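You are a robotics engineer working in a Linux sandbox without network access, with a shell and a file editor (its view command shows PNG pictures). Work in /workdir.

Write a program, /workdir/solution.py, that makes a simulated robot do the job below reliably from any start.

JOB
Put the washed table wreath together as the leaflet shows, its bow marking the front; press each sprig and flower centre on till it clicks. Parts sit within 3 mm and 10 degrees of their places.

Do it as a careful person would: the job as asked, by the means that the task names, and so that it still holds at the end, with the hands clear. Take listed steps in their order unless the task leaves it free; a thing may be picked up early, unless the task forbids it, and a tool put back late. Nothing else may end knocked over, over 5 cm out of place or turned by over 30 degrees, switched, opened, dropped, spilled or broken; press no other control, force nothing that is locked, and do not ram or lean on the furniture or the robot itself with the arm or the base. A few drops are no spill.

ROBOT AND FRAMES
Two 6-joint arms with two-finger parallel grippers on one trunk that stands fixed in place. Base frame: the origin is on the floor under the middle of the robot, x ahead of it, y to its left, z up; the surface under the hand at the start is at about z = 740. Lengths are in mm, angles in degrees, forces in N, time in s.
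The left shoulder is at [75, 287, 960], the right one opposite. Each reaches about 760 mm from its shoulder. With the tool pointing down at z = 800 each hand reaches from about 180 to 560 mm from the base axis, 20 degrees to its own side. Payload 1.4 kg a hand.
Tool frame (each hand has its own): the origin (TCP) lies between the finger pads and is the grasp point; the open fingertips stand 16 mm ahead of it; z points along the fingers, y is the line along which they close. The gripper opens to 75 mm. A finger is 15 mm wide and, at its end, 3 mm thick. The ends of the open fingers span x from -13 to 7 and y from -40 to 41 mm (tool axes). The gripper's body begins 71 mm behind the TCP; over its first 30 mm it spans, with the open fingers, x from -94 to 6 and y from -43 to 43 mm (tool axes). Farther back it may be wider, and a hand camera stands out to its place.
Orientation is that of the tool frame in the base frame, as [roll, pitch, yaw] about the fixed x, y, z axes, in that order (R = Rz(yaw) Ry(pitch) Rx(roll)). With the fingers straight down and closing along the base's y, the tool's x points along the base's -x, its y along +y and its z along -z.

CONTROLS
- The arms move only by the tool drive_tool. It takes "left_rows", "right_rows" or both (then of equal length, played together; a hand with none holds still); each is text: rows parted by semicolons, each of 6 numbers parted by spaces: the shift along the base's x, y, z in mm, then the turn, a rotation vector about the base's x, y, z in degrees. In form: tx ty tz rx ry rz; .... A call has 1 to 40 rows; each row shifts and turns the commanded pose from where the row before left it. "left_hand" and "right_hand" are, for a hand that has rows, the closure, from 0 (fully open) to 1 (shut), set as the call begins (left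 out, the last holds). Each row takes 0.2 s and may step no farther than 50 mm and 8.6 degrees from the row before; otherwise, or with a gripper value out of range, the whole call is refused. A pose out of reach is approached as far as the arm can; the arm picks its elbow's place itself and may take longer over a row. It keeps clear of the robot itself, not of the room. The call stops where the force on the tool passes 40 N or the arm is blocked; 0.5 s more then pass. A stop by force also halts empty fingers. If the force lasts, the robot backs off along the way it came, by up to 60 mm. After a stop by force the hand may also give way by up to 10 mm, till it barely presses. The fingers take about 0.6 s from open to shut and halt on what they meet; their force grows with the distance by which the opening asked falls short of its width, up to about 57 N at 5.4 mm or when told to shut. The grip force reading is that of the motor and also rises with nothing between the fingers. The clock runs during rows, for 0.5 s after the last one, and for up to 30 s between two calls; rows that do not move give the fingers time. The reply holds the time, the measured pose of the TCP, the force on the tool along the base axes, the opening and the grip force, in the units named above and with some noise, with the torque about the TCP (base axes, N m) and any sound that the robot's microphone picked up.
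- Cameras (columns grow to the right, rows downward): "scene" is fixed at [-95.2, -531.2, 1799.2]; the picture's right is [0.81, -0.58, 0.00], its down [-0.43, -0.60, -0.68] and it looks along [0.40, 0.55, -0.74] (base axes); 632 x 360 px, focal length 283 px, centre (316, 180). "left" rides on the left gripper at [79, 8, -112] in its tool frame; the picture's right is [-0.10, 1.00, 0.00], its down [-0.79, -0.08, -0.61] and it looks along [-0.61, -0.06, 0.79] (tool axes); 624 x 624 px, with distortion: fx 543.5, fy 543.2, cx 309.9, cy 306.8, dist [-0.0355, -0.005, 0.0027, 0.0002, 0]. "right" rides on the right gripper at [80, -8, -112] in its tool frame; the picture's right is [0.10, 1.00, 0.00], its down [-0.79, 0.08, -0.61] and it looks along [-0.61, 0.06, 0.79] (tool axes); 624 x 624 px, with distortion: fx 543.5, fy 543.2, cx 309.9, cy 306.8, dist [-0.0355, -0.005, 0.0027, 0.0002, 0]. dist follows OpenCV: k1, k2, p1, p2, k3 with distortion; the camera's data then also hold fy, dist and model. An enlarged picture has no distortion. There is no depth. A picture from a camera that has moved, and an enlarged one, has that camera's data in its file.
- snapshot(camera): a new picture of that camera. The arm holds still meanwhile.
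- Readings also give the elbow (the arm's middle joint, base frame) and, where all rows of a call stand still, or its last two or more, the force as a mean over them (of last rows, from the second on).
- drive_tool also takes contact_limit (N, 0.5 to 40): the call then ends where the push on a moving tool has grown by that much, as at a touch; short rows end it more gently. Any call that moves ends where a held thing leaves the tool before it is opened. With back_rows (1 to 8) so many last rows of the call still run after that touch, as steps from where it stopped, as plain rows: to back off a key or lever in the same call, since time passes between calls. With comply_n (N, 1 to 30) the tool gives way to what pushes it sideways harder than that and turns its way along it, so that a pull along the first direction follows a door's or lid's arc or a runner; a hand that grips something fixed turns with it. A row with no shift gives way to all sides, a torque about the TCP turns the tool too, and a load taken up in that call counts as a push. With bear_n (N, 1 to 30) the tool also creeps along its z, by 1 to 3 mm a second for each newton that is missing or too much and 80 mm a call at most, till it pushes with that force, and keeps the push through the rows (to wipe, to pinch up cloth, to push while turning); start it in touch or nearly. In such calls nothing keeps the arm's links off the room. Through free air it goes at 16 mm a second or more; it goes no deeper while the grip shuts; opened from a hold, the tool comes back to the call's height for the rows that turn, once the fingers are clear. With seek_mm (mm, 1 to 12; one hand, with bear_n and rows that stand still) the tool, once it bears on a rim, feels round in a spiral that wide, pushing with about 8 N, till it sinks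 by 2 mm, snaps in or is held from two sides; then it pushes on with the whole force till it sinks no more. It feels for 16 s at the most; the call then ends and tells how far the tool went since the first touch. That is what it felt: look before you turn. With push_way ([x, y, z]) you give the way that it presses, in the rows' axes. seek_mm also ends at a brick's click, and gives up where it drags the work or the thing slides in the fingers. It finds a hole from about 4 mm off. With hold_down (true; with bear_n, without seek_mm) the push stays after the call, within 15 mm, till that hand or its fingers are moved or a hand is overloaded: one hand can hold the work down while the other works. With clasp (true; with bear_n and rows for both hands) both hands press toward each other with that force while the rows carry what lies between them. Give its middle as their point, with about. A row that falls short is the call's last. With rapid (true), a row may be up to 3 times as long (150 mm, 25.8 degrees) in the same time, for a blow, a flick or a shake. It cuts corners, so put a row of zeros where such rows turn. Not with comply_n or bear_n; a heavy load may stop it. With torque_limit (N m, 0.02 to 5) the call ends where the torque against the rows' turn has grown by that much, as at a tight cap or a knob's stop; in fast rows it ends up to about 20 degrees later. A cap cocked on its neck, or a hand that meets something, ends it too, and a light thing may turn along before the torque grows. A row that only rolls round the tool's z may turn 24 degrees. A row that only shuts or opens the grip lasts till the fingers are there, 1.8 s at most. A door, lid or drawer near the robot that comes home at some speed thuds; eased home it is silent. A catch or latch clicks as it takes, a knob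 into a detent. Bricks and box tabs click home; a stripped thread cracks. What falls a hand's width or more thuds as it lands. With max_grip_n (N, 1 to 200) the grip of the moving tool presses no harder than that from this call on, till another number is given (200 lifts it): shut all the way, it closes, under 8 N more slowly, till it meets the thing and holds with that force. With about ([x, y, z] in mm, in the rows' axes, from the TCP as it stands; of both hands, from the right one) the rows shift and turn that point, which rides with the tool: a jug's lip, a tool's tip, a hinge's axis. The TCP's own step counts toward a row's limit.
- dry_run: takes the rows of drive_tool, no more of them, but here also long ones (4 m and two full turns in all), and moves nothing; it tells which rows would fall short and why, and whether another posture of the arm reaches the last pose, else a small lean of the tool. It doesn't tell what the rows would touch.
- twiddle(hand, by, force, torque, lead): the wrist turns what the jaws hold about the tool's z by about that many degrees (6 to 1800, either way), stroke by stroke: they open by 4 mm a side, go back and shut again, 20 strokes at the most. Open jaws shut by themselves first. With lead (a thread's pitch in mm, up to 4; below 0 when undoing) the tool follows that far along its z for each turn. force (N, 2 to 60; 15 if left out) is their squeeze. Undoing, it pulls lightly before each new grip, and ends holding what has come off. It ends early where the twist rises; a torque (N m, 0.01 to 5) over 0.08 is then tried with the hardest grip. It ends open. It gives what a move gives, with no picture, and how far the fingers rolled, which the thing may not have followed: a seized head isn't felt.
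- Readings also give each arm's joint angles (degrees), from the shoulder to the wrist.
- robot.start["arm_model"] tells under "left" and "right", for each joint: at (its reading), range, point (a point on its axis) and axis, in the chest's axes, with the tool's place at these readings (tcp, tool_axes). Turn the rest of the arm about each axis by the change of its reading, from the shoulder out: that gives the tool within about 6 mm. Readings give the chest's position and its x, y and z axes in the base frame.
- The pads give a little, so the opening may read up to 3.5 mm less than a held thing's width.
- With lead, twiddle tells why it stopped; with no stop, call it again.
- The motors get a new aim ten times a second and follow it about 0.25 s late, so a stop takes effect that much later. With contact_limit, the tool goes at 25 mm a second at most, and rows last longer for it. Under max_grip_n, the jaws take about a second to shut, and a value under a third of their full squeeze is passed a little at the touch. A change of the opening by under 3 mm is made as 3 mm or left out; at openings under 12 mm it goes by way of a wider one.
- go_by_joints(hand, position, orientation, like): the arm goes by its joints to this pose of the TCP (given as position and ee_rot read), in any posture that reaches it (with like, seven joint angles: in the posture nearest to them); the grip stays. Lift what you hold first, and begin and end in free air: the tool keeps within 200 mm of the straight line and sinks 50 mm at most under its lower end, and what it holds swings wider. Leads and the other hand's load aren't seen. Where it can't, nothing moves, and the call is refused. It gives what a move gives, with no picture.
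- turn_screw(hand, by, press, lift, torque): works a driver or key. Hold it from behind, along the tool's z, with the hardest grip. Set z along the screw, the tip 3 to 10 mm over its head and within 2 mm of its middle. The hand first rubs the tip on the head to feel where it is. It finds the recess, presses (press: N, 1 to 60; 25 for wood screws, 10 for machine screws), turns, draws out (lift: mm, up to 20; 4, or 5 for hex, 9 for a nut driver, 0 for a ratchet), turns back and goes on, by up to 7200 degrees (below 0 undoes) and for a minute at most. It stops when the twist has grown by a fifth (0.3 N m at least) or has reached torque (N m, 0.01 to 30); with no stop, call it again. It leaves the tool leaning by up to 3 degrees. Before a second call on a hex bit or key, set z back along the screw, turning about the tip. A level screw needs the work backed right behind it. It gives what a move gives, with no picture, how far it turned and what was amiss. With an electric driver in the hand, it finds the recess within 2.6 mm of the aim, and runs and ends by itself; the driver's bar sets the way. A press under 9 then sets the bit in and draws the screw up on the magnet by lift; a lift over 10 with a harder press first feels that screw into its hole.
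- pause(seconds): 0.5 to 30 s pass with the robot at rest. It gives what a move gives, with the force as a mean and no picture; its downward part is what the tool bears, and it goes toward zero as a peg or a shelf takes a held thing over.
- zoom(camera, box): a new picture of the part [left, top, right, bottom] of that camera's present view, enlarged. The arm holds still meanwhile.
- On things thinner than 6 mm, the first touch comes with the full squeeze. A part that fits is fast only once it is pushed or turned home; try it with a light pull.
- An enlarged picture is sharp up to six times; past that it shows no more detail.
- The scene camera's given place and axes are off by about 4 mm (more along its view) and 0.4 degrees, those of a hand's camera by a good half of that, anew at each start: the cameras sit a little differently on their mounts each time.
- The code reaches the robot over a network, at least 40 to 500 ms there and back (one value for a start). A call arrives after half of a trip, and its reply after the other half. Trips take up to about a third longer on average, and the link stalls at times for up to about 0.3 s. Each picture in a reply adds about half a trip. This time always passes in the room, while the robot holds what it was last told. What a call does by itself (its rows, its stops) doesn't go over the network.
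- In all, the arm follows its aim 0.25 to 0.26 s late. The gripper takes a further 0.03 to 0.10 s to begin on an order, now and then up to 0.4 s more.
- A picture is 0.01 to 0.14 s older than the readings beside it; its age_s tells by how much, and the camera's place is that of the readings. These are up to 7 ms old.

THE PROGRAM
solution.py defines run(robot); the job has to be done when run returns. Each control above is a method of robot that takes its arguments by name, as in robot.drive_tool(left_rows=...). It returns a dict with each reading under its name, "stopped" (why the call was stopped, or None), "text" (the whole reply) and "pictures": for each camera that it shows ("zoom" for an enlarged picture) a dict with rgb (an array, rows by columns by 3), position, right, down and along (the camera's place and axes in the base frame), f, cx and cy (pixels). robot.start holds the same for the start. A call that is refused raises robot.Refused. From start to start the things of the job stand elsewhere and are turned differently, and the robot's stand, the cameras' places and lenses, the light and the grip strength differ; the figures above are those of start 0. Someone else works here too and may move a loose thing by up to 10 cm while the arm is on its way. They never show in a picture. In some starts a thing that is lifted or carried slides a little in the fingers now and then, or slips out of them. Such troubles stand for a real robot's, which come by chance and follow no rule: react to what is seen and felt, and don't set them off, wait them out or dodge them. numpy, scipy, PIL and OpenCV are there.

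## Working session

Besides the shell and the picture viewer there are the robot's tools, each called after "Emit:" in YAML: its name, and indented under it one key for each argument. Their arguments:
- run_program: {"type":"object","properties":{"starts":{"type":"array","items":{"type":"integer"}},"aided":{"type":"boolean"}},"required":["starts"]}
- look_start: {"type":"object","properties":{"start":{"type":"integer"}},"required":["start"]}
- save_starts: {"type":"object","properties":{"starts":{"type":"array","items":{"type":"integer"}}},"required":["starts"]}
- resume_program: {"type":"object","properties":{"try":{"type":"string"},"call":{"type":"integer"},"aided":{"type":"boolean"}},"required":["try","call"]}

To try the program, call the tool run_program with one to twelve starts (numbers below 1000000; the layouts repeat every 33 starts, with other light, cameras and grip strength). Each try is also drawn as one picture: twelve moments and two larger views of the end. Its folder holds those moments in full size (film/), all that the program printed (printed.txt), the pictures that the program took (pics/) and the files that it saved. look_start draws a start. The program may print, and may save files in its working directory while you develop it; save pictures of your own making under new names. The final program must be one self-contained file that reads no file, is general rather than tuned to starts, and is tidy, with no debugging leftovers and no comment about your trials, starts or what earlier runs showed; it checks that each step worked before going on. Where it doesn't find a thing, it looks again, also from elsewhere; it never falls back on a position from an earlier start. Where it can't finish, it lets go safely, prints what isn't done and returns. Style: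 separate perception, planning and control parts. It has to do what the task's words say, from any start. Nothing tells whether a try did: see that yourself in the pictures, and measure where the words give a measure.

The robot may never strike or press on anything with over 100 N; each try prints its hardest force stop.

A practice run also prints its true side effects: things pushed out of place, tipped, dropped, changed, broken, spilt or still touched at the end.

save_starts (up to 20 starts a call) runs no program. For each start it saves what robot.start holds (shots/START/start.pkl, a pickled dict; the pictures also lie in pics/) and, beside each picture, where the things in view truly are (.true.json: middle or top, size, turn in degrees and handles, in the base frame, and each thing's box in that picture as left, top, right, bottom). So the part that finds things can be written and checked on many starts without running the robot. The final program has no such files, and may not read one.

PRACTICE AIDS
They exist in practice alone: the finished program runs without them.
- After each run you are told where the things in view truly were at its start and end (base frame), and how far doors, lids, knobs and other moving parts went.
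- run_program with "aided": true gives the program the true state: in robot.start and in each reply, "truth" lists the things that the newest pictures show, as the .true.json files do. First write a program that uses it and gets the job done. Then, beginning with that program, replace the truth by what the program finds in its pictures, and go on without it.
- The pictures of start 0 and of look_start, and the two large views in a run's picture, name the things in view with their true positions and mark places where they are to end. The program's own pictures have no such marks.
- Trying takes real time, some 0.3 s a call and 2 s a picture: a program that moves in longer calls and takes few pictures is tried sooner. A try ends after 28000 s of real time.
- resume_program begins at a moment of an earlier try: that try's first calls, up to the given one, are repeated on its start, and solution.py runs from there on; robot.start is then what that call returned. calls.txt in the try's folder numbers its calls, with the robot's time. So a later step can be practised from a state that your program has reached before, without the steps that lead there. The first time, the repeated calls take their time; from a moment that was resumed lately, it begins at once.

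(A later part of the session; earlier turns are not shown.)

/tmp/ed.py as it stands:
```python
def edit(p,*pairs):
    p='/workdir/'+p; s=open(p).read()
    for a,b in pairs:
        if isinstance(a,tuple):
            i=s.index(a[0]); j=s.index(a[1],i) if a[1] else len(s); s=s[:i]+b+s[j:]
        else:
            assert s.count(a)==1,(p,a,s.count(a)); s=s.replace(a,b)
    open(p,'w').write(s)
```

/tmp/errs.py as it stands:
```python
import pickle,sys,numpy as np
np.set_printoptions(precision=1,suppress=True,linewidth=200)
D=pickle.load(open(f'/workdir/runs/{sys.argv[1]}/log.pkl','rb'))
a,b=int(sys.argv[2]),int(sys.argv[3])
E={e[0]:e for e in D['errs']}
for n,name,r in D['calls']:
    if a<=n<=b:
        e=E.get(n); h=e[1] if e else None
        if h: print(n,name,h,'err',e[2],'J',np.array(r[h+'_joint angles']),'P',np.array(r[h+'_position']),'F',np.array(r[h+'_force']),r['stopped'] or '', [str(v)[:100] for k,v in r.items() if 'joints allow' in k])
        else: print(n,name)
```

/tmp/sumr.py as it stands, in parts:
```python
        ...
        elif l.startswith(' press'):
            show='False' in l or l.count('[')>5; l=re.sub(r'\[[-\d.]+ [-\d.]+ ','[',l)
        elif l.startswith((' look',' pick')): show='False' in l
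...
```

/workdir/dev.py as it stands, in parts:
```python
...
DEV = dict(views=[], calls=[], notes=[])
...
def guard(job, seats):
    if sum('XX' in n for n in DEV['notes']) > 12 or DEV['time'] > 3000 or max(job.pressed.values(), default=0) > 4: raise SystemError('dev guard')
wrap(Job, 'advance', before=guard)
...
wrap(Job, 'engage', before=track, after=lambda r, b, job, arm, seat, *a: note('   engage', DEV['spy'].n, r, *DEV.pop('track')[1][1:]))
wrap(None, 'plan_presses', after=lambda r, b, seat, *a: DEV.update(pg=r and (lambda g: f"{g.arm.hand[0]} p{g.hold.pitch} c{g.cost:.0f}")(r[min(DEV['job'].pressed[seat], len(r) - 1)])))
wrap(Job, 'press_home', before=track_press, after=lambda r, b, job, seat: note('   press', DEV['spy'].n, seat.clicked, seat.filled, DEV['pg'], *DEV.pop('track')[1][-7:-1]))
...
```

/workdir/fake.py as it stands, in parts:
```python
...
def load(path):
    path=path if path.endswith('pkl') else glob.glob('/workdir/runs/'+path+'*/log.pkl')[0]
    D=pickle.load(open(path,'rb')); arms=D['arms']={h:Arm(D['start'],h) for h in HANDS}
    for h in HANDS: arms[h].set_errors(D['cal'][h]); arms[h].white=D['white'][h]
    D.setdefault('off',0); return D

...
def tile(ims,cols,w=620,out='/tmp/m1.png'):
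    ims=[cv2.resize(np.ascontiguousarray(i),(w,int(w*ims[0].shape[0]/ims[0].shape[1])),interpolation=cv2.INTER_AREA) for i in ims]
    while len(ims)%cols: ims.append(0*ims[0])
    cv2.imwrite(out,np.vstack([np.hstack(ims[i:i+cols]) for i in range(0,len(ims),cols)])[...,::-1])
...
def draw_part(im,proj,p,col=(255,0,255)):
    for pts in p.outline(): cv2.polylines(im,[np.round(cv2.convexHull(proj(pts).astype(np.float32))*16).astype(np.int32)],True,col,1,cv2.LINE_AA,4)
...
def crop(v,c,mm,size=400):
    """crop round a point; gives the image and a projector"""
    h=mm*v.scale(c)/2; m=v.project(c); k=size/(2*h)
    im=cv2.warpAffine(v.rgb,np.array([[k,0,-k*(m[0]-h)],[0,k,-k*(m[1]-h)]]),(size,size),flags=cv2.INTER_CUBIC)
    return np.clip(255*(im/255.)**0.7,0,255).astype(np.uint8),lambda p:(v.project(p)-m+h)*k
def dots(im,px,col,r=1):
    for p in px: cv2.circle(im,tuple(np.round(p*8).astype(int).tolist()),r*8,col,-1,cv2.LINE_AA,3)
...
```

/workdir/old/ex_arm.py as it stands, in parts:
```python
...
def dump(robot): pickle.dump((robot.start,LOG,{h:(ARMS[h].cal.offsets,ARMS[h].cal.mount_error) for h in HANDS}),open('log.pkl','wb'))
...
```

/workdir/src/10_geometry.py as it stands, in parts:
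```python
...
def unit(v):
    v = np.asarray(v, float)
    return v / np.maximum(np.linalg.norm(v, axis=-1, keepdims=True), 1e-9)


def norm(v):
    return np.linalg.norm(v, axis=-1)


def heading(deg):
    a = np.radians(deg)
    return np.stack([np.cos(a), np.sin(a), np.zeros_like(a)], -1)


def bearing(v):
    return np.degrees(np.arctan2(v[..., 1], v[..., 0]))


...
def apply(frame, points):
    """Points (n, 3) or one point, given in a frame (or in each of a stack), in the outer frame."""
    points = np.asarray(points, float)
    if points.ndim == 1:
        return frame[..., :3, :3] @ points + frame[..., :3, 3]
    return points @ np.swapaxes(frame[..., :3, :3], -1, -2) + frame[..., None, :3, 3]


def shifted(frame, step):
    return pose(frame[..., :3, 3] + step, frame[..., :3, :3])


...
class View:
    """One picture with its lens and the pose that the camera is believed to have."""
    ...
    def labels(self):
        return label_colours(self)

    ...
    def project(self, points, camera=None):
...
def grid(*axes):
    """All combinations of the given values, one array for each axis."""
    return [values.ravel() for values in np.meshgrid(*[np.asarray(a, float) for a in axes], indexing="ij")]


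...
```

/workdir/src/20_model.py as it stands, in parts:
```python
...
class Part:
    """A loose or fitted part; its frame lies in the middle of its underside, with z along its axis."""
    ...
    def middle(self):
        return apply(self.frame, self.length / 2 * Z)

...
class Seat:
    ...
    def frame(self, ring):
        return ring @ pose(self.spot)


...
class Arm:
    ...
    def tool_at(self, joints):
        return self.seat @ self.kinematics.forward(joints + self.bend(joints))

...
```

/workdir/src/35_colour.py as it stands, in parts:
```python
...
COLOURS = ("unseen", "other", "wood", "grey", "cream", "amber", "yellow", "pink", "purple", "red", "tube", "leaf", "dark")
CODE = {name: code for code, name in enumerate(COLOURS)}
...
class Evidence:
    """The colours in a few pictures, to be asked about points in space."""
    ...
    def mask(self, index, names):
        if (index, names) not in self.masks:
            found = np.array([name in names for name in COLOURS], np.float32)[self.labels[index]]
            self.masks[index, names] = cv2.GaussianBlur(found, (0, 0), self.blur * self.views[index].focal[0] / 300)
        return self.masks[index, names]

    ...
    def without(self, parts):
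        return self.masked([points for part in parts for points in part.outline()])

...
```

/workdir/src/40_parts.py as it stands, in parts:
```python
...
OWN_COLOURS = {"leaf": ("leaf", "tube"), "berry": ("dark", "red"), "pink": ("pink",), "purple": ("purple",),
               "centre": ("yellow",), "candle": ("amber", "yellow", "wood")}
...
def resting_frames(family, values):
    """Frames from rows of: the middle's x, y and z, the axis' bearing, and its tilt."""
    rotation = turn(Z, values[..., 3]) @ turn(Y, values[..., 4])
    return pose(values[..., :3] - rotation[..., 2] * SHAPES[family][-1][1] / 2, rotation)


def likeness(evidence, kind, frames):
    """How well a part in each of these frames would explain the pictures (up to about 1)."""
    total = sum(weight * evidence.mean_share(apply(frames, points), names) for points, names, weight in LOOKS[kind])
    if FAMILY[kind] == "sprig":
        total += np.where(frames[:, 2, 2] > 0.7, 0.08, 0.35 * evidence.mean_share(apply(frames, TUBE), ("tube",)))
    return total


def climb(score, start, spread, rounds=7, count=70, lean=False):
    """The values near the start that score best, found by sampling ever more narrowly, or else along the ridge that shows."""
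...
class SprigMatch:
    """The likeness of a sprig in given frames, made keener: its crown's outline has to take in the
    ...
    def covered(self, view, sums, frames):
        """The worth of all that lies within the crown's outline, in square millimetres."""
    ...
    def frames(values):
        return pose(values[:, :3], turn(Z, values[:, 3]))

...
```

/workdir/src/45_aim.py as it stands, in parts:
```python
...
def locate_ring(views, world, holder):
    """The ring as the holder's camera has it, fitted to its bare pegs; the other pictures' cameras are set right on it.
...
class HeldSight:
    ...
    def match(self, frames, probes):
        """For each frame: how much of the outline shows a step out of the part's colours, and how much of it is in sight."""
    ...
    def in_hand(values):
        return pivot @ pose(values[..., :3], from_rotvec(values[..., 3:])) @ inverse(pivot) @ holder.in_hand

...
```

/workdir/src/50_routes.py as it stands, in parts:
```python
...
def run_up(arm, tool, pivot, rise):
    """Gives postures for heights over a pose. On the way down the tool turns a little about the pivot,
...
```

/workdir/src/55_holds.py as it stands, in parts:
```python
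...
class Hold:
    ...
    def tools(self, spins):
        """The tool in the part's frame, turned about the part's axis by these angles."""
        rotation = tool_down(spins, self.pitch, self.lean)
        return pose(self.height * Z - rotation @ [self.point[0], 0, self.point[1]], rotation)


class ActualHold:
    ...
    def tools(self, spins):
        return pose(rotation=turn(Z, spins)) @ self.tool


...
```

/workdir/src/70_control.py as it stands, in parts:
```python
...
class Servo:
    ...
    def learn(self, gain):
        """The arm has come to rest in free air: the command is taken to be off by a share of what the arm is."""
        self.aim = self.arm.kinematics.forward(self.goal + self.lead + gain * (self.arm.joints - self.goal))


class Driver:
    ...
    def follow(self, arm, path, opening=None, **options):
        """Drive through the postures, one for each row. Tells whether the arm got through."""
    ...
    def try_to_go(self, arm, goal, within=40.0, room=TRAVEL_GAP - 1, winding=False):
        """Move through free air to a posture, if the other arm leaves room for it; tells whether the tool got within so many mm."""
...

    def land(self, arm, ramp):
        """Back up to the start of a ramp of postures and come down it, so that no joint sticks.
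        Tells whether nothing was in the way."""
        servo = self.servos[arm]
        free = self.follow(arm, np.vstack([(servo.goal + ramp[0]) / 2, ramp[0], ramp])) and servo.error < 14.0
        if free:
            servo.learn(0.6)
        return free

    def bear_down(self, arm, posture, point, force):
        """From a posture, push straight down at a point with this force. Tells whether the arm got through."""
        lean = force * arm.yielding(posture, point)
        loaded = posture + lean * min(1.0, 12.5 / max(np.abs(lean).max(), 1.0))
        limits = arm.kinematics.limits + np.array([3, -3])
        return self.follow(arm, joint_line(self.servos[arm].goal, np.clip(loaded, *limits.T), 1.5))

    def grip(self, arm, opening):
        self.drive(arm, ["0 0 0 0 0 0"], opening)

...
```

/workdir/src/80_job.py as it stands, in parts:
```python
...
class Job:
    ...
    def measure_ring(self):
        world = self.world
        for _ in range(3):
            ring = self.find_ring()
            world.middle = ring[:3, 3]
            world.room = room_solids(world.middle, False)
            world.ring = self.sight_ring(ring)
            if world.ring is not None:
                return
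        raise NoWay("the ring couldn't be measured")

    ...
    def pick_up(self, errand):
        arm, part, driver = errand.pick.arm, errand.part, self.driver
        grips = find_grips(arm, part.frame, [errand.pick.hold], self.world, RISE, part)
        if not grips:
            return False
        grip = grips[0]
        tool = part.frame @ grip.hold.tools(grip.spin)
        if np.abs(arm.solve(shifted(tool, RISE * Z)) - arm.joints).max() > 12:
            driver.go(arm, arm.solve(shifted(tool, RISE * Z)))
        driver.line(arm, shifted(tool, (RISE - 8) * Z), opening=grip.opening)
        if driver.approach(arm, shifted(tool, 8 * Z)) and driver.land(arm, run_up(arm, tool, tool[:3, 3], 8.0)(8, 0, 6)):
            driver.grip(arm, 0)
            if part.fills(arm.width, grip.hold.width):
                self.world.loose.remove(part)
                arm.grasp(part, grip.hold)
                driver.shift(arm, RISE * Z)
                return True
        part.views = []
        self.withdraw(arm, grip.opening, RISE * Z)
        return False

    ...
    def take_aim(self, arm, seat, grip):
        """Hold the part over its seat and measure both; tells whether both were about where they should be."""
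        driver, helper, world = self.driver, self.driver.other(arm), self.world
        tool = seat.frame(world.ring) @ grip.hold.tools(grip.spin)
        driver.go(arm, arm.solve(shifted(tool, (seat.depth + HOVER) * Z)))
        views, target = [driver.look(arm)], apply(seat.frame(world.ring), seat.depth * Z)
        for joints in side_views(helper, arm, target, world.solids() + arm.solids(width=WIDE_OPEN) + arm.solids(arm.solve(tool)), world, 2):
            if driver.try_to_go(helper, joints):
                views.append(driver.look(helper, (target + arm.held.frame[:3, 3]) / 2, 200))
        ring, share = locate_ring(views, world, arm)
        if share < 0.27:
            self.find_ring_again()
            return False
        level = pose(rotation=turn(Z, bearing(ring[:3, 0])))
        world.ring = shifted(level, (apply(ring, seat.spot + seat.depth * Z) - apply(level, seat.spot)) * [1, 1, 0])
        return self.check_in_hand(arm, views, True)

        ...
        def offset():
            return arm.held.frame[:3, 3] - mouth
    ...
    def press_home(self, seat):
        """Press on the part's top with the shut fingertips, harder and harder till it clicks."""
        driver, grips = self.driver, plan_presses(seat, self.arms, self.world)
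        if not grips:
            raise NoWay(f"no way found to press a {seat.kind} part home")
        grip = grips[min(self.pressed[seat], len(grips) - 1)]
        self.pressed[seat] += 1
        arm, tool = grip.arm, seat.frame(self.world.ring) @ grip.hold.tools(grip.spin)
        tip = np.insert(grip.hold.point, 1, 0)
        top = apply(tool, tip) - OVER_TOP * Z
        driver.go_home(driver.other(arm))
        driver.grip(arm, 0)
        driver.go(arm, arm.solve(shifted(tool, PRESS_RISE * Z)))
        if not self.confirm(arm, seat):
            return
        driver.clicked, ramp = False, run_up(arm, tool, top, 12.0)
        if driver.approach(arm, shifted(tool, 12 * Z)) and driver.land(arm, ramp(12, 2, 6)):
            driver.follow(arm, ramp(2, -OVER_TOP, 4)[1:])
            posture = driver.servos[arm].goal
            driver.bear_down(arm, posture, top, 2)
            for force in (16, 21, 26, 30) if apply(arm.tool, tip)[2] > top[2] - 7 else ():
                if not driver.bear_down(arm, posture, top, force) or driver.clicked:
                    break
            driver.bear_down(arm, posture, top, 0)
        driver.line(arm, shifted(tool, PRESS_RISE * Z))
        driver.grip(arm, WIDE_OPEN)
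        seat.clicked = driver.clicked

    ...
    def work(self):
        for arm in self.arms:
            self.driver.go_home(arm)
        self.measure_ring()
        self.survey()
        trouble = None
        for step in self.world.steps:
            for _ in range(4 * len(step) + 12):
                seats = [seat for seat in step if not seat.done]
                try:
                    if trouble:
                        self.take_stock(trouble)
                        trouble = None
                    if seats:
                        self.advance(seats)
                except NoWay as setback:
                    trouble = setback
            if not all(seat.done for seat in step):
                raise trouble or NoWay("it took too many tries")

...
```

View /tmp/m1.png

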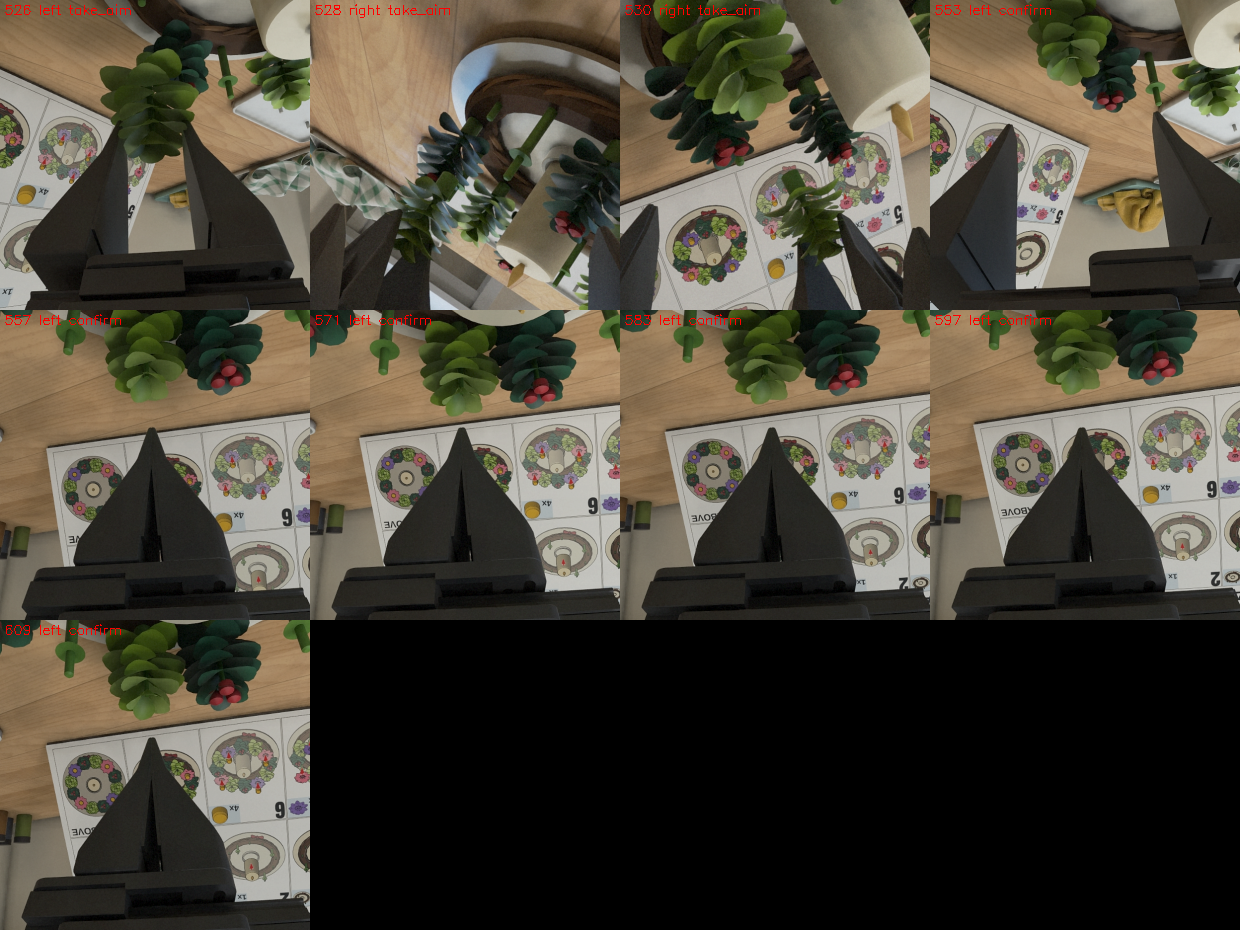

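```bash
cd /workdir && head -3 runs/021_start69/notes.txt | cut -c1-150; cat > /tmp/pr2.py <<'E'
import sys,re,glob,pickle,numpy as np
np.set_printoptions(precision=1,suppress=True,linewidth=200)
good=[]
for f in sorted(glob.glob('/workdir/runs/02[01]*/notes.txt')):
    D=pickle.load(open(f.replace('notes.txt','log.pkl'),'rb')); C={c[0]:c[2] for c in D['calls']}; del D
    for l in open(f):
        m=re.match(r'\s+press (\d+) (\w+) (\w+) (\w) p(-?\d+) c(\d+) (.*)',l)
        if m:
            n=int(m.group(1)); h='left' if m.group(4)=='l' else 'right'; out=[]
            for k in range(n-8,n):
                r=C[k]
                if h+'_force' in r and r[h+'_force'][2]>10:
                    p=np.array(r[h+'_position'][:2])-[75,287 if h=='left' else -287]; u=p/np.linalg.norm(p); F=np.array(r[h+'_force']); out.append(np.r_[F[:2]@u,u[0]*F[1]-u[1]*F[0],F[2]])
            if m.group(2)=='False' or len(out)>1: print(f.split('/')[3],n,m.group(2),h[0],m.group(5),round(np.linalg.norm(p)),*out)
            elif out: good.append(np.r_[int(m.group(5)),out[0]])
good=np.array(good)
for p in (10,18,26,35): g=good[good[:,0]==p]; print(p,len(g),g[:,1:].mean(0),g[:,1:].std(0),g[:,1:].min(0),g[:,1:].max(0))
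E
python3 /tmp/pr2.py
```

```text
sight True 1.1
ring [479.5 168.8] 161.9 off [ 7.5 -5.2  0. ]
survey 68 {'candle': 1, 'berry': 4, 'leaf': 4, 'purple': 2, 'pink': 2, 'centre': 4} trays 2 room 198
020_start68 721 False r 10 511
020_start69 206 False l 26 502 [ 2.2 -0.5 14.5] [-2.   0.3 21.7] [-2.9 -0.9 24.3]
020_start69 219 False l 35 503 [-0.7 -0.5 15.8]
020_start70 706 True r 26 526 [ 3.7  0.4 16.4] [ 3.7  0.7 21.5]
020_start74 245 False l 18 375 [-0.1 -0.4 17.6] [ 0.3 -1.  20.2] [ 2.2 -0.5 26.1] [-0.9 -0.6 26.3]
020_start74 358 False l 10 483 [-8.9  0.4 10.5] [ 4.  -0.8 12.4]
021_start16 884 False l 35 529
021_start19 675 True r 18 473 [-4.4 -0.4 16.2] [ 2.   0.3 21.1]
021_start21 144 True r 26 487 [ 0.2 -0.9 16.4] [ 0.4 -0.8 20.9]
021_start69 149 False l 10 438 [-6.9  1.1 17.6] [ 0.1  0.1 23.3] [-0.5 -0.3 27.6] [-4.6 -0.5 30.1]
021_start69 568 False l 26 502 [ 1.5  0.8 16.5] [-1.8  0.3 20.6] [ 0.4  0.4 25.4]
021_start69 580 False l 35 501 [-3.1  0.2 17.7]
021_start69 593 False l 35 496 [-0.3 -0.7 18.1] [-3.4 -0.1 23. ]
021_start69 606 False l 35 501 [-2.7 -0.  16.1]
021_start69 618 False l 35 500 [-2.1  0.4 17.3]
10 79 [-0.5  0.  17. ] [2.8 0.7 1.1] [-6.8 -1.6 13.5] [ 6.6  1.5 19.4]
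18 94 [-0.1 -0.1 16.7] [2.8 0.9 1. ] [-5.9 -2.2 13.9] [ 5.4  1.9 19.2]
26 66 [-0.2 -0.  17. ] [3.3 0.8 0.9] [-7.1 -2.1 14.8] [ 5.3  2.4 18.8]
35 5 [-0.2 -0.2 17.5] [2.8 0.7 0.8] [-5.  -1.4 16.2] [ 3.3  0.6 18.3]
```

```bash
cd /workdir && sed -n 93p runs/021_start69/notes.txt | cut -c250-600; python3 /tmp/sumr.py 021_start16 | sed -n '/^809/,$p' | cut -c1-170;  sed -i "s/show='False' in l or l.count('\[')>5; l=/show='False' in l or l.count('[')>6; l=/" /tmp/sumr.py; python3 /tmp/sumr.py 021_start17 021_start18 021_start19 021_start2 | cut -c1-170 | grep -v -E "STAGE|set_down" | head -70
```

```text
4 10.5]f1 [2.5 -2.0 17.0]f0 [2.9 -2.0 12.0]f2 [-2.2 -0.8 13.4]f0 [-1.1 -0.3 8.6]f1 [-1.3 -0.2 0.4]f4
809 t2096 centre [438.2 -374.3 747.6] up r h6p45a16 c3 o33 [] r c20 
    XX 818 run_errand NoWay the centre part can't be fitted as it is held
    set_down 824 [383.9 -274.2 744.] [0. 0. 1.]
824 t2138 centre [383.9 -274.2 752.] up l h6p45a16 c3 o33 [] l c15 
    engage 857 False  n15 .1 10.2]f2 [4.6 -1.9 7.9]f2 [2.7 1.4 11.6]f0 [4.0 0.9 7.7]f3
    ! call 881 ['press_home', 'bear_down'] {'stopped in row 8 (left hand)': 'the arm was blocked (hand on something outside); the commanded pose is now the measured one'}
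    press 884 False True l p35 c23 [16.4]f2 [6.1]f0 [2.5]f0 [1.2]f4 [2.9]f1! [1.6]f1
    ! call 892 ['press_home', 'bear_down'] {'heard': 'snap', 'stopped in row 8 (left hand)': 'the arm was blocked (hand on something outside); the commanded pose is now t
    press 895 True True l p35 c21 [11.5]f1 [2.9]f-1 [2.3]f0 [1.1]f5 [2.8]f1*! [1.0]f1
895 t2301 centre [460.4 -281.7 750.7] up r h4p0a16 c1 o33 [] r c1 STAGE
    set_down 910 [344.8 -3.1 740.] [0. 0. 1.]
910 t2338 centre [344.8 -3.1 748.] up l h4p10a16 c0 o33 [] l c9 
    press 948 True True l p10 c12 [14.6]f1 [5.7]f-2 [2.1]f0 [1.4]f4 [-3.2]f17* [6.6]f0
== 021_start17
231 t569 berry [310.5 -53.1 755.5] ly r h22p-90a8 c0 o47 ['h49p30a8'] l c3 
    look False [-8.4 9. 0.3] [-0.6 0.9 0.8] tilt 90
463 t1076 purple [475.5 -266. 758.3] up r h-1p10a16 c0 o63 [] r c3 
    aim 476 True (3, 2) (2, 0.42) dseat [0.8 0.1]
555 t1286 centre [349. -218.1 750.3] up r h4p10a16 c0 o33 [] r c9 
    aim 568 True (4, 2) (2, 0.31) dseat [1. -0.8]
590 t1356 centre [427.7 -182.9 751.5] up r h5p20a16 c1 o33 [] r c10 
    aim 605 True (4, 3) (3, 0.37) dseat [0.3 0.4]
== 021_start18
62 t159 candle [421.9 -245. 795.9] up r h64p15a6 c0 o65 [] r c3 
    XX 64 close_look NoWay the right arm didn't get where it was sent
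134 t339 berry [467.4 288.1 758.3] ly l h22p135a8 c0 o47 ['h49p0a8'] r c3 
    inhand 160 0.56 False [-2.4 0.7 7.] tilt 2 -> [-1.9 -1.7 -0.9] tilt 2 [-0. -5.7 7.7] 6.6
    aim 160 False (1, 2) (2, 0.81) dseat [-0.5 -1.]
    engage 176 True [ n9 11.8]f2 [1.5 -0.4 13.3]f-0 [0.4 -1.0 6.7]f0 [0.3 -1.0 0.6]f3
277 t688 berry [336.1 -107.8 755.5] ly r h22p-75a8 c2 o47 ['h49p30a8'] l c3 
    look False [-0.3 9.4 0.2] [-0.7 2.4 0.7] tilt 90
== 021_start19
133 t300 berry [352.5 461.9 760.2] ly l h22p105a8 c5 o41 ['h49p30a8'] r c3 
    inhand 148 0.58 True [4. -6.9 5.4] tilt 34 -> [4. -6.9 5.4] tilt 34 [0. 0. 0.] 0.0
    inhand 161 0.49 True [0.9 -0.8 8.2] tilt 3 -> [0.2 -0.7 0.4] tilt 3 [3.7 1.5 6.8] 1.9
181 t396 berry [537.6 387.5 760.] ly l h22p-75a8 c13 o47 ['h49p30a8'] r c3 
    pick 187 False w 74.9 False
439 t941 leaf [724.4 389.7 756.4] ly l h22p135a8 c6 o41 ['h49p45a8'] r c7 
    XX 445 close_look Moved a leaf part is no longer where it was seen
   survey 481 {'leaf': 1, 'purple': 2, 'pink': 2, 'centre': 4} trays 2 room 258
710 t1514 centre [560.1 -360.1 747.8] up r h6p38a16 c2 o33 [] r c13 
    ! call 742 ['press_home', 'bear_down'] {'heard': 'snap', 'stopped in row 7 (right hand)': 'the arm was blocked (hand on something outside); the commanded pose is now 
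745 t1581 centre [634.8 -323.9 748.] up r h6p45a16 c5 o33 [] r c20 
    engage 777 False  n16 .9]f-0 [-0.5 1.4 10.0]f-1 [-1.5 2.3 11.7]f0 [-1.1 2.4 7.6]f1
== 021_start20
124 t348 berry [468.9 267.1 759.3] ly l h22p135a8 c5 o41 ['h49p15a8'] r c3 
    inhand 151 0.56 True [-1.1 -0.8 8.3] tilt 2 -> [-0.8 -0.7 0.4] tilt 2 [0.8 -0.5 8.] 2.2
172 t462 berry [361.9 415.6 759.2] ly l h49p90a8 c7 o41 ['h22p-120a8', 'h49p15a8'] l c3 
    pick 178 False w 75.1 False
    pick 249 False w 74.8 False
266 t759 berry [349.8 125.2 755.5] ly l h22p135a8 c0 o47 ['h49p30a8'] r c3 
    look False [-15.7 8.2 0.7] [0.1 1.2 1.2] tilt 90
321 t910 leaf [540.6 356.8 759.7] ly l h22p-75a8 c0 o47 ['h49p15a8'] r c3 
    engage 360 True [ n11 11.6]f3 [2.1 -0.8 12.9]f-0 [2.5 -1.1 8.5]f1 [2.2 -1.7 0.3]f1
672 t1794 centre [392.7 -447.1 748.3] up r h5p20a16 c1 o33 [] r c10 
    XX 676 close_look Moved a centre part is no longer where it was seen
   survey 705 {'centre': 3} trays 2 room 251
== 021_start21
243 t556 berry [450.5 409.4 759.7] ly l h49p-75a8 c0 o47 ['h22p-150a8', 'h49p30a8'] l c3 
    inhand 280 0.48 True [1.1 0.4 6.9] tilt 1 -> [-0.5 0.7 0.7] tilt 1 [3.4 0.4 5.1] 2.6
529 t1148 purple [534.9 -240. 757.5] up r h0p45a16 c3 o63 [] r c8 
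    engage 554 True [ n9 1 14.2]f1 [-1.7 1.1 16.7]f1 [1.2 1.9 11.8]f1 [2.0 1.4 1.4]f2
== 021_start22
```

```bash
cd /workdir && python3 /tmp/errs.py 021_start19 183 187 | cut -c1-210; python3 /tmp/errs.py 021_start20 174 178 | cut -c1-210;  python3 /tmp/errs.py 021_start20 245 249 | cut -c1-210; grep -A3 "ERRAND 172" runs/021_start20/notes.txt | cut -c1-160;  grep -B2 -A1 "pick 249" runs/021_start20/notes.txt | cut -c1-160; grep -A3 "ERRAND 181" runs/021_start19/notes.txt | cut -c1-160
```

```text
183 snapshot
184 drive_tool left err [-0.   0.2 -0.1  0.1  0.1  0. ] J [-23.2  57.8   0.   58.9  64.2  70.6  79.9] P [537.2 400.4 827.9] F [-4.9 -2.1 -0.2]  ['[200.0, -30.0]']
185 snapshot
186 drive_tool left err [-0.1  0.4 -1.4  0.8  0.1 -0.2] J [-10.3  50.4   0.   66.8  49.9 101.3  47. ] P [545.8 389.5 826.2] F [ 6.6  1.2 -0.6]  ['[170.0, -70.0]']
187 snapshot
174 snapshot
175 drive_tool left err [-0.1 -0.2  0.5 -0.6 -0.1  0.2] J [  5.2  33.8   0.  111.1  44.1 118.4 -65.7] P [376.7 385.9 817.4] F [-1.5  0.8  1.1]  ['[50.0, -190.0]']
176 snapshot
177 drive_tool left err [ 0.1 -0.1 -0.  -0.1  0.3 -0. ] J [ -9.2  24.7   0.  112.1  33.8 103.2 -25.4] P [386.7 410.  827. ] F [ 5.  -0.7 -1.2]  ['[90.0, -150.0]']
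178 snapshot
245 snapshot
246 drive_tool left err [ 0.   0.2 -0.4  0.2  0.3  0.4] J [   9.8   69.3    0.    33.9   49.2  112.9 -109.9] P [698.7 294.2 876.3] F [-10.    2.3  -0.9]  ['[0.0, -10.0]']
247 snapshot
248 drive_tool left err [-0.1 -0.1 -0.6  0.4 -0.2 -0.3] J [ -5.6  71.3   0.   40.1  20.6  62.  -41.8] P [734.4 313.6 829.5] F [ 2.6 -0.3  1.2]  ['[70.0, -30.0]']
249 snapshot
ERRAND 172 t462 berry [361.9 415.6 759.2] ly l h49p90a8 c7 o41 ['h22p-120a8', 'h49p15a8'] l c3 
   look True [ 1.3  1.5 -1.7] est-true [ 2.2 -0.1 -1.4] tilt 90
   pick 178 False w 75.1 False
ERRAND 178 t481 berry [363.2 417.1 757.6] ly l h36p120a13 c5 o47 [] l c5 STAGE
ERRAND 243 t666 berry [732.7 312.6 755.4] ly l h36p137a13L-15 c6 o53 [] l c5 STAGE
   look True [ 1.8 -0.4 -0.5] est-true [ 3.5 -4.1 -1. ] tilt 90
   pick 249 False w 74.8 False
ERRAND 249 t696 berry [734.5 312.1 755. ] ly l h36p130a13L-30 c7 o62 [] l c6 STAGE
ERRAND 181 t396 berry [537.6 387.5 760. ] ly l h22p-75a8 c13 o47 ['h49p30a8'] r c3 
   look True [-3.   4.   0.7] est-true [-3.5  1.6  0.7] tilt 90
   pick 187 False w 74.9 False
ERRAND 187 t408 berry [534.6 391.5 760.7] ly l h49p-45a8 c2 o47 ['h22p-150a8', 'h49p30a8'] l c3 
```

```bash
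cd /workdir && cat > /tmp/e2.py <<'E'
exec(open('/tmp/ed.py').read())
edit('src/70_control.py',
(('    def land(','    def bear_down('),'''    def land(self, arm, ramp, point, within):
        """Back up to the start of a ramp of postures and come down it, so that no joint sticks; do so again if
        a point (tool frame) ends farther aside than this. Tells whether nothing was in the way."""
        servo = self.servos[arm]
        for _ in range(3):
            if not self.follow(arm, np.vstack([(servo.goal + ramp[0]) / 2, ramp[0], ramp])) or servo.error > 14.0:
                return False
            servo.learn(0.6)
            if norm(apply(arm.tool - arm.tool_at(ramp[-1]), point)[:2]) < within:
                break
        return True

'''))
edit('src/80_job.py',
("driver.land(arm, run_up(arm, tool, tool[:3, 3], 8.0)(8, 0, 6)):","driver.land(arm, run_up(arm, tool, tool[:3, 3], 8.0)(8, 0, 6), 0 * Z, np.inf):"),
('''            for _ in range(3):
                if not driver.land(arm, ramp(14, inset + 2, 6)):
                    return False
                if norm((offset() - aim)[:2]) < 0.9:
                    break
''','''            if not driver.land(arm, ramp(14, inset + 2, 6), arm.in_hand[:3, 3], 0.9):
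                return False
'''),
('''        ring, share = locate_ring(views, world, arm)
''','''        driver.try_to_go(helper, helper.home, winding=True)
        ring, share = locate_ring(views, world, arm)
'''),
('''        """Press on the part's top with the shut fingertips, harder and harder till it clicks."""''',
'''        """Press on the part's top with the shut fingertips, harder and harder till it clicks.
        A part jams if it is pressed off its middle, so later tries aim a little nearer and farther."""'''),
('''        grip = grips[min(self.pressed[seat], len(grips) - 1)]
        self.pressed[seat] += 1
        arm, tool = grip.arm, seat.frame(self.world.ring) @ grip.hold.tools(grip.spin)
        tip = np.insert(grip.hold.point, 1, 0)
''','''        grip, farther = grips[self.pressed[seat] // 3 % len(grips)], (0, -4, 4)[self.pressed[seat] % 3]
        self.pressed[seat] += 1
        arm, tool = grip.arm, seat.frame(self.world.ring) @ grip.hold.tools(grip.spin)
        tool = shifted(tool, farther * heading(bearing(tool[:3, 3] - arm.kinematics.base)))
        tip = np.insert(grip.hold.point, 1, 0)
'''),
("driver.land(arm, ramp(12, 2, 6)):","driver.land(arm, ramp(12, 2, 6), tip, 1.5):"),
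("range(4 * len(step) + 12)","range(8 * len(step) + 12)"))
edit('dev.py',("r[min(DEV['job'].pressed[seat], len(r) - 1)]","r[DEV['job'].pressed[seat] // 3 % len(r)]"),("max(job.pressed.values(), default=0) > 4","max(job.pressed.values(), default=0) > 7"))
E
python3 /tmp/e2.py; cat /tmp/mkcases.py; echo ------; cat /tmp/cl.py; ls -la /tmp/cases.pkl
```

```text
import sys,re;sys.path.insert(0,'/workdir')
from fake import *
from types import SimpleNamespace
out=[]
for f in sorted(glob.glob('/workdir/runs/02[01]*/log.pkl')):
    D=load(f); name=f.split('/')[-2]; V=D['views']; notes=D['notes']
    for es in groups(D,'close_look'):
        if len(es)<3: continue
        es=es[-3:]; n=es[0]['n']
        err=[l for l in notes if l.startswith('ERRAND') and int(l.split()[1])<n][-1]; kind=err.split()[3]
        if kind not in('leaf','berry') or (name=='021_start12' and n>420): continue
        mid=np.array([float(x) for x in re.search(r'\[([^\]]*)\]',err).group(1).split()])
        L=[Part(k,fr) for k,fr in es[0]['loose']]; p=min(L,key=lambda q:norm(q.middle-mid)); T=true_of(D,es,p.middle-D['off'])
        if T is None or norm(T['centre']+D['off']-p.middle)>45: continue
        W,_=state_of(D,es[0]); vs=[]
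        for e in es:
            v=view_of(D,e); d={k:x for k,x in v.__dict__.items() if k not in('arm','hidden','rgb')}; d['rgb']=e['pic']['rgb']; d['hidden']=cv2.imencode('.png',v.hidden.astype(np.uint8))[1]; d['arm']=SimpleNamespace(white=v.arm.white); vs.append(d)
        out.append(dict(name=f"{name[2]}{name[9:]}:{n}",views=vs,part=(p.kind,p.frame),near=[(q.kind,q.frame) for q in L+W.fitted if q is not p and norm(q.middle-p.middle)<120],true=T['centre']+D['off'],T=T,ly=T['tilt']>45,floor=744. if T['centre'][2]>757.5 else 740.))
pickle.dump(out,open('/tmp/cases.pkl','wb')); print(len(out),Counter((c['part'][0],c['ly']) for c in out))
for c in out[:60]:
    if c['ly']: print(c['name'],c['T']['yaw'],round(bearing(c['part'][1][:3,2])),end=' | ')
print(out[3]['T'])
------
import sys;sys.path.insert(0,'/workdir')
from fake import *
def cases():
    for c in pickle.load(open('/tmp/cases.pkl','rb')):
        vs=[]
        for d in c['views']:
            v=View.__new__(View); v.__dict__.update(d); v.rgb=cv2.imdecode(v.rgb,1); v.labels=cv2.imdecode(v.labels,0); vs.append(v)
        c['vs']=vs; c['p']=Part(*c['part']); c['ev']=Evidence(vs).without([Part(*o) for o in c['near']]); yield c
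def judge(make,reach,show=True):
    rows=[]; ims=[]
    for c in cases():
        p=c['p']; fits=fit_rests(make(c['ev'],p.kind),'sprig',p.middle,c['floor'],reach); k=int(c['ly']); q=Part(p.kind,fits[k][0]); d=q.middle-c['true']; m=fits[k][1]-fits[1-k][1]
        rows.append((p.kind=='leaf',k,m,*d,likeness(c['ev'],p.kind,q.frame[None])[0])); c['q']=q
        if show and (m<0.03 or norm(d[:2])>7 or rows[-1][-1]<0.5):
            print(c['name'],p.kind,'ly' if k else 'up',[round(x[1],2) for x in fits],d,round(rows[-1][-1],2))
            if len(ims)<16:
              for v in c['vs']:
                im,pr=crop(v,q.middle,150,310); draw_part(im,pr,q); draw_part(im,pr,Part(p.kind,fits[1-k][0]),(0,200,255)); cv2.putText(im,c['name'],(4,14),0,0.5,(255,0,0)); ims.append(im)
    R=np.array(rows,float)
    with np.printoptions(precision=2):
      for leaf in (0,1):
        for k in (0,1):
            r=R[(R[:,0]==leaf)&(R[:,1]==k)]; print('leaf' if leaf else 'berry','ly' if k else 'up',len(r),'margin',np.percentile(r[:,2],[0,10,50]),'d',np.median(r[:,3:6],0),r[:,3:6].std(0),'like',np.percentile(r[:,6],[0,50]))
    if ims: tile(ims,4,310)
-rw-r--r-- 1 agent agent 304739081 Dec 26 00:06 /tmp/cases.pkl
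```

```bash
cd /workdir && cat > /tmp/cl.py <<'E'
import sys;sys.path.insert(0,'/workdir')
from fake import *
def cases(pick=lambda c:True):
    for c in pickle.load(open('/tmp/cases.pkl','rb')):
        if not pick(c): continue
        vs=[]
        for d in c.pop('views'):
            v=View.__new__(View); v.__dict__.update(d); v.rgb=cv2.imdecode(v.rgb,1); v.hidden=cv2.imdecode(v.hidden,0)>0; vs.append(v)
        c=dict(c); c['vs']=vs; c['p']=Part(*c['part']); c['nb']=[Part(*o) for o in c['near']]; yield c
def both(match,p,floor,reach=9):
    """best fit with the prior's direction and flipped"""
    out=[]; steps=np.linspace(-reach,reach,5); b=bearing(p.axis) if not p.upright else 0
    def score(values): return match(resting_frames('sprig',values))-0.01*(((values[:,2]-floor-15.5)/2.5)**2+((values[:,4]-90)/5)**2)
    for flip in (0,180):
        trials=np.stack(grid(p.middle[0]+steps,p.middle[1]+steps,[floor+15.5],b+flip+np.arange(-60,61,20),[90]),1)
        v,w=climb(score,trials[score(trials).argmax()],(4,4,2,10,3)); out.append((resting_frames('sprig',v),w))
    return out
E
cat > /tmp/b.py <<'E'
exec(open('/tmp/cl.py').read())
res={}; ims=[]
for c in cases(lambda c:c['ly']):
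    p=c['p']; ev=Evidence(c['vs'][-2:]).without(c['nb']); f=both(SprigMatch(ev,p.kind),p,c['floor']); res[c['name']]=(p.kind,f)
    if f[0][1]-f[1][1]<0.12 or p.upright:
        print(c['name'],p.kind,p.upright,round(f[0][1],2),round(f[1][1],2))
        if len(ims)<18:
          for v in c['vs']:
            im,pr=crop(v,p.middle,130,206); cv2.putText(im,c['name'],(4,14),0,0.5,(255,0,0)); dots(im,pr(apply(f[0][0],[[0,0,0]])),(255,0,255),2); ims.append(im)
pickle.dump(res,open('/tmp/flip.pkl','wb'))
for k in('berry','leaf'): print(k,np.percentile([f[0][1]-f[1][1] for kk,f in res.values() if kk==k],[0,5,10,25,50])*100)
tile(ims,6,206)
E
time python3 /tmp/b.py
```

```text
040:136 berry False 1.05 0.98
067:320 leaf False 1.3 1.19
067:377 leaf False 1.16 1.08
074:457 leaf False 1.26 1.18
076:407 leaf False 1.12 1.01
077:390 leaf False 1.14 1.06
112:413 leaf False 0.96 0.91
117:366 leaf False 1.08 1.03
119:483 leaf False 1.24 1.16
169:504 leaf False 1.11 1.05
berry [ 6.8 13.8 17.4 22.3 35.4]
leaf [ 4.3  7.5  9.1 16.2 28.7]
real	0m13.292s
user	0m12.921s
sys	0m0.512s
```

View /tmp/m1.png

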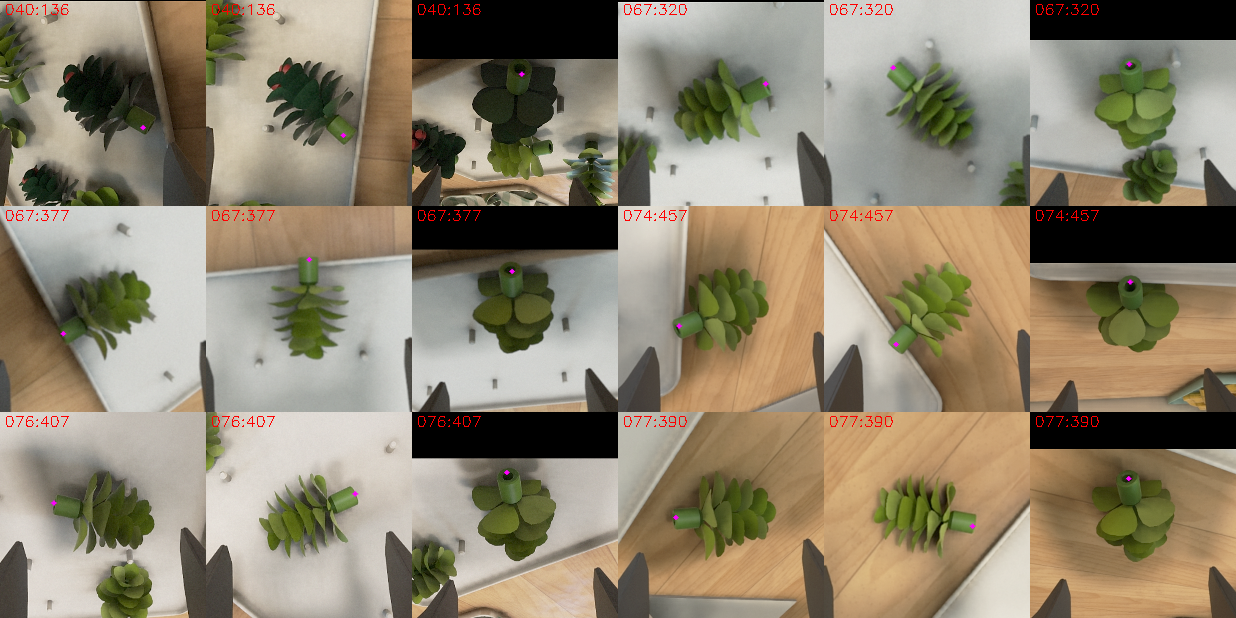

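```bash
cd /workdir && cat > /tmp/b.py <<'E'
exec(open('/tmp/cl.py').read())
class M2(SprigMatch):
    W=0.5; NECK=np.array([(0,3),(0,7),(0,10)]+[(s*a,h) for s in(-1,1) for a,h in((10,1),(10,5),(10,8),(3,-5))],float)
    def neck(self,frames):
        ev=self.evidence; total=weights=0
        for index,view in enumerate(ev.views):
            across=np.cross(frames[:,:3,2],unit(frames[:,:3,3]-view.eye))
            px=view.project(frames[:,None,:3,3]+self.NECK[:,:1]*unit(across)[:,None]+self.NECK[:,1:]*frames[:,None,:3,2]).astype(np.float32)
            green,ground,seen=(cv2.remap(ev.mask(index,n),px,None,cv2.INTER_LINEAR) for n in(("leaf","tube"),OWN_COLOURS[self.kind],COLOURS[1:]))
            w=norm(across)**6
            total=total+w*green[:,:3].mean(1)*(seen-ground)[:,3:].mean(1); weights=weights+w*seen.mean(1)
        return total/(weights+0.1)
    def __call__(self, frames):
        evidence, kind = self.evidence, self.kind
        crown = sum(self.covered(view, sums, frames) for view, sums in zip(evidence.views, self.sums)) / max(len(self.sums), 1)
        return likeness(evidence, kind, frames) + crown / 3200 + np.where(frames[:, 2, 2] > 0.7, self.UP, self.W*self.neck(frames))
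    UP=0.3
R={}
for c in cases(lambda c:c['ly']):
    p=c['p']
    for blind in (0,1):
        if blind:
            for v in c['vs']: v.labels[v.labels==CODE['tube']]=CODE['leaf']
        for nv in (2,3):
          ev=Evidence(c['vs'][-nv:]).without(c['nb'])
          for M in (SprigMatch,M2):
            m=M(ev,p.kind); f=both(m,p,c['floor']); d=apply(f[0][0],30.5*Z)-c['true']
            R.setdefault((p.kind,blind,nv,M.__name__[0]),[]).append((f[0][1]-f[1][1],c['name'],d,[m.neck(x[0][None])[0] for x in f] if M is M2 else [0,0]))
for k,v in sorted(R.items()):
    print(k,np.percentile([x[0] for x in v],[0,5,10,50])*100,[x[1] for x in sorted(v,key=lambda x:x[0])[:3]],np.std([x[2] for x in v],0),np.percentile([x[3][0] for x in v],[0,10,50])*100,np.percentile([x[3][1] for x in v],[50,90,100])*100)
E
time python3 /tmp/b.py
```

```text
('berry', 0, 2, 'M') [52.5 56.5 58.9 74.5] ['067:184', '119:270', '072:284'] [2.7 2.  0.9] [39.9 69.1 86. ] [ 0.   6.6 71.3]
('berry', 0, 2, 'S') [ 6.8 13.8 17.4 35.4] ['040:136', '114:151', '119:270'] [2.7 2.  0.9] [0. 0. 0.] [0. 0. 0.]
('berry', 0, 3, 'M') [48.5 55.5 60.1 71.4] ['067:184', '119:270', '169:255'] [2.5 1.7 0.7] [28.6 61.3 86.1] [ 0.   8.1 69.7]
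('berry', 0, 3, 'S') [ 5.9 16.2 19.8 32.3] ['119:270', '076:181', '040:136'] [2.6 1.8 0.7] [0. 0. 0.] [0. 0. 0.]
('berry', 1, 2, 'M') [23.2 31.1 33.9 55.1] ['067:184', '120:251', '114:151'] [2.8 2.1 0.9] [39.2 69.3 87.7] [ 0.   6.7 71.3]
('berry', 1, 2, 'S') [-14.8  -9.2  -8.5  18.1] ['120:251', '040:183', '120:126'] [3.5 2.7 0.8] [0. 0. 0.] [0. 0. 0.]
('berry', 1, 3, 'M') [16.9 36.4 38.7 53.3] ['067:184', '120:251', '075:238'] [2.7 1.7 0.8] [30.7 63.6 88.4] [ 0.   7.8 69.8]
('berry', 1, 3, 'S') [-9.5 -7.4 -5.  15.3] ['072:203', '120:251', '072:139'] [3.4 2.5 0.8] [0. 0. 0.] [0. 0. 0.]
('leaf', 0, 2, 'M') [-8.9 16.9 19.6 41. ] ['112:413', '169:504', '076:407'] [2.5 1.7 0.7] [67.1 81.7 87.6] [71.9 82.  95.2]
('leaf', 0, 2, 'S') [ 4.3  7.5  9.1 28.7] ['117:366', '112:413', '169:504'] [2.6 2.3 0.8] [0. 0. 0.] [0. 0. 0.]
('leaf', 0, 3, 'M') [-16.2  23.   28.5  42.2] ['112:413', '169:504', '116:537'] [2.5 1.6 0.6] [68.8 86.2 91.9] [70.9 81.5 89.4]
('leaf', 0, 3, 'S') [ 0.5 10.4 15.  26.7] ['169:504', '112:413', '114:454'] [2.5 1.9 0.6] [0. 0. 0.] [0. 0. 0.]
('leaf', 1, 2, 'M') [-14.   -8.9  -8.1  21.2] ['116:537', '169:504', '120:475'] [2.6 1.9 0.9] [67.1 81.9 88. ] [72.8 79.2 95.2]
('leaf', 1, 2, 'S') [-18.  -15.7 -14.6  11.2] ['067:377', '074:457', '117:366'] [3.2 3.  0.7] [0. 0. 0.] [0. 0. 0.]
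('leaf', 1, 3, 'M') [-16.1  -1.7   1.7  21.2] ['112:413', '074:457', '116:537'] [2.5 1.7 0.7] [69.  86.7 92.5] [71.5 81.2 89.4]
('leaf', 1, 3, 'S') [-12.   -9.8  -7.4   7.4] ['119:483', '169:504', '067:377'] [2.7 2.1 0.6] [0. 0. 0.] [0. 0. 0.]
real	1m8.769s
user	1m8.773s
sys	0m0.180s
```

```bash
cd /workdir && sed -n '/^class M2/,/UP=0.3/p' /tmp/b.py > /tmp/m2.py && cat > /tmp/c.py <<'E'
exec(open('/tmp/cl.py').read()); exec(open('/tmp/m2.py').read())
ims=[]
for c in cases(lambda c:c['name'] in('112:413','112:406','116:537','169:504','074:457','120:475')):
    p=c['p']
    for v in c['vs']: v.labels[v.labels==CODE['tube']]=CODE['leaf']
    ev=Evidence(c['vs']).without(c['nb']); m=M2(ev,p.kind); f=both(m,p,c['floor']); print(c['name'],[(round(x[1],2),round(m.neck(x[0][None])[0],2),round(likeness(ev,'leaf',x[0][None])[0],2)) for x in f])
    for v in c['vs']:
        im,pr=crop(v,p.middle,120,206); cv2.putText(im,c['name'],(4,14),0,0.5,(255,0,0)); draw_part(im,pr,Part(p.kind,f[0][0])); draw_part(im,pr,Part(p.kind,f[1][0]),(0,200,255)); ims.append(im)
tile(ims,6,206)
E
python3 /tmp/c.py
```

```text
074:457 [(1.54, np.float64(0.93), np.float32(0.72)), (1.58, np.float64(0.69), np.float32(0.72))]
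112:413 [(1.33, np.float64(0.69), np.float32(0.65)), (1.49, np.float64(0.89), np.float32(0.66))]
116:537 [(1.52, np.float64(0.94), np.float32(0.71)), (1.54, np.float64(0.66), np.float32(0.69))]
120:475 [(1.44, np.float64(0.93), np.float32(0.66)), (1.46, np.float64(0.67), np.float32(0.65))]
169:504 [(1.42, np.float64(0.93), np.float32(0.66)), (1.42, np.float64(0.73), np.float32(0.62))]
```

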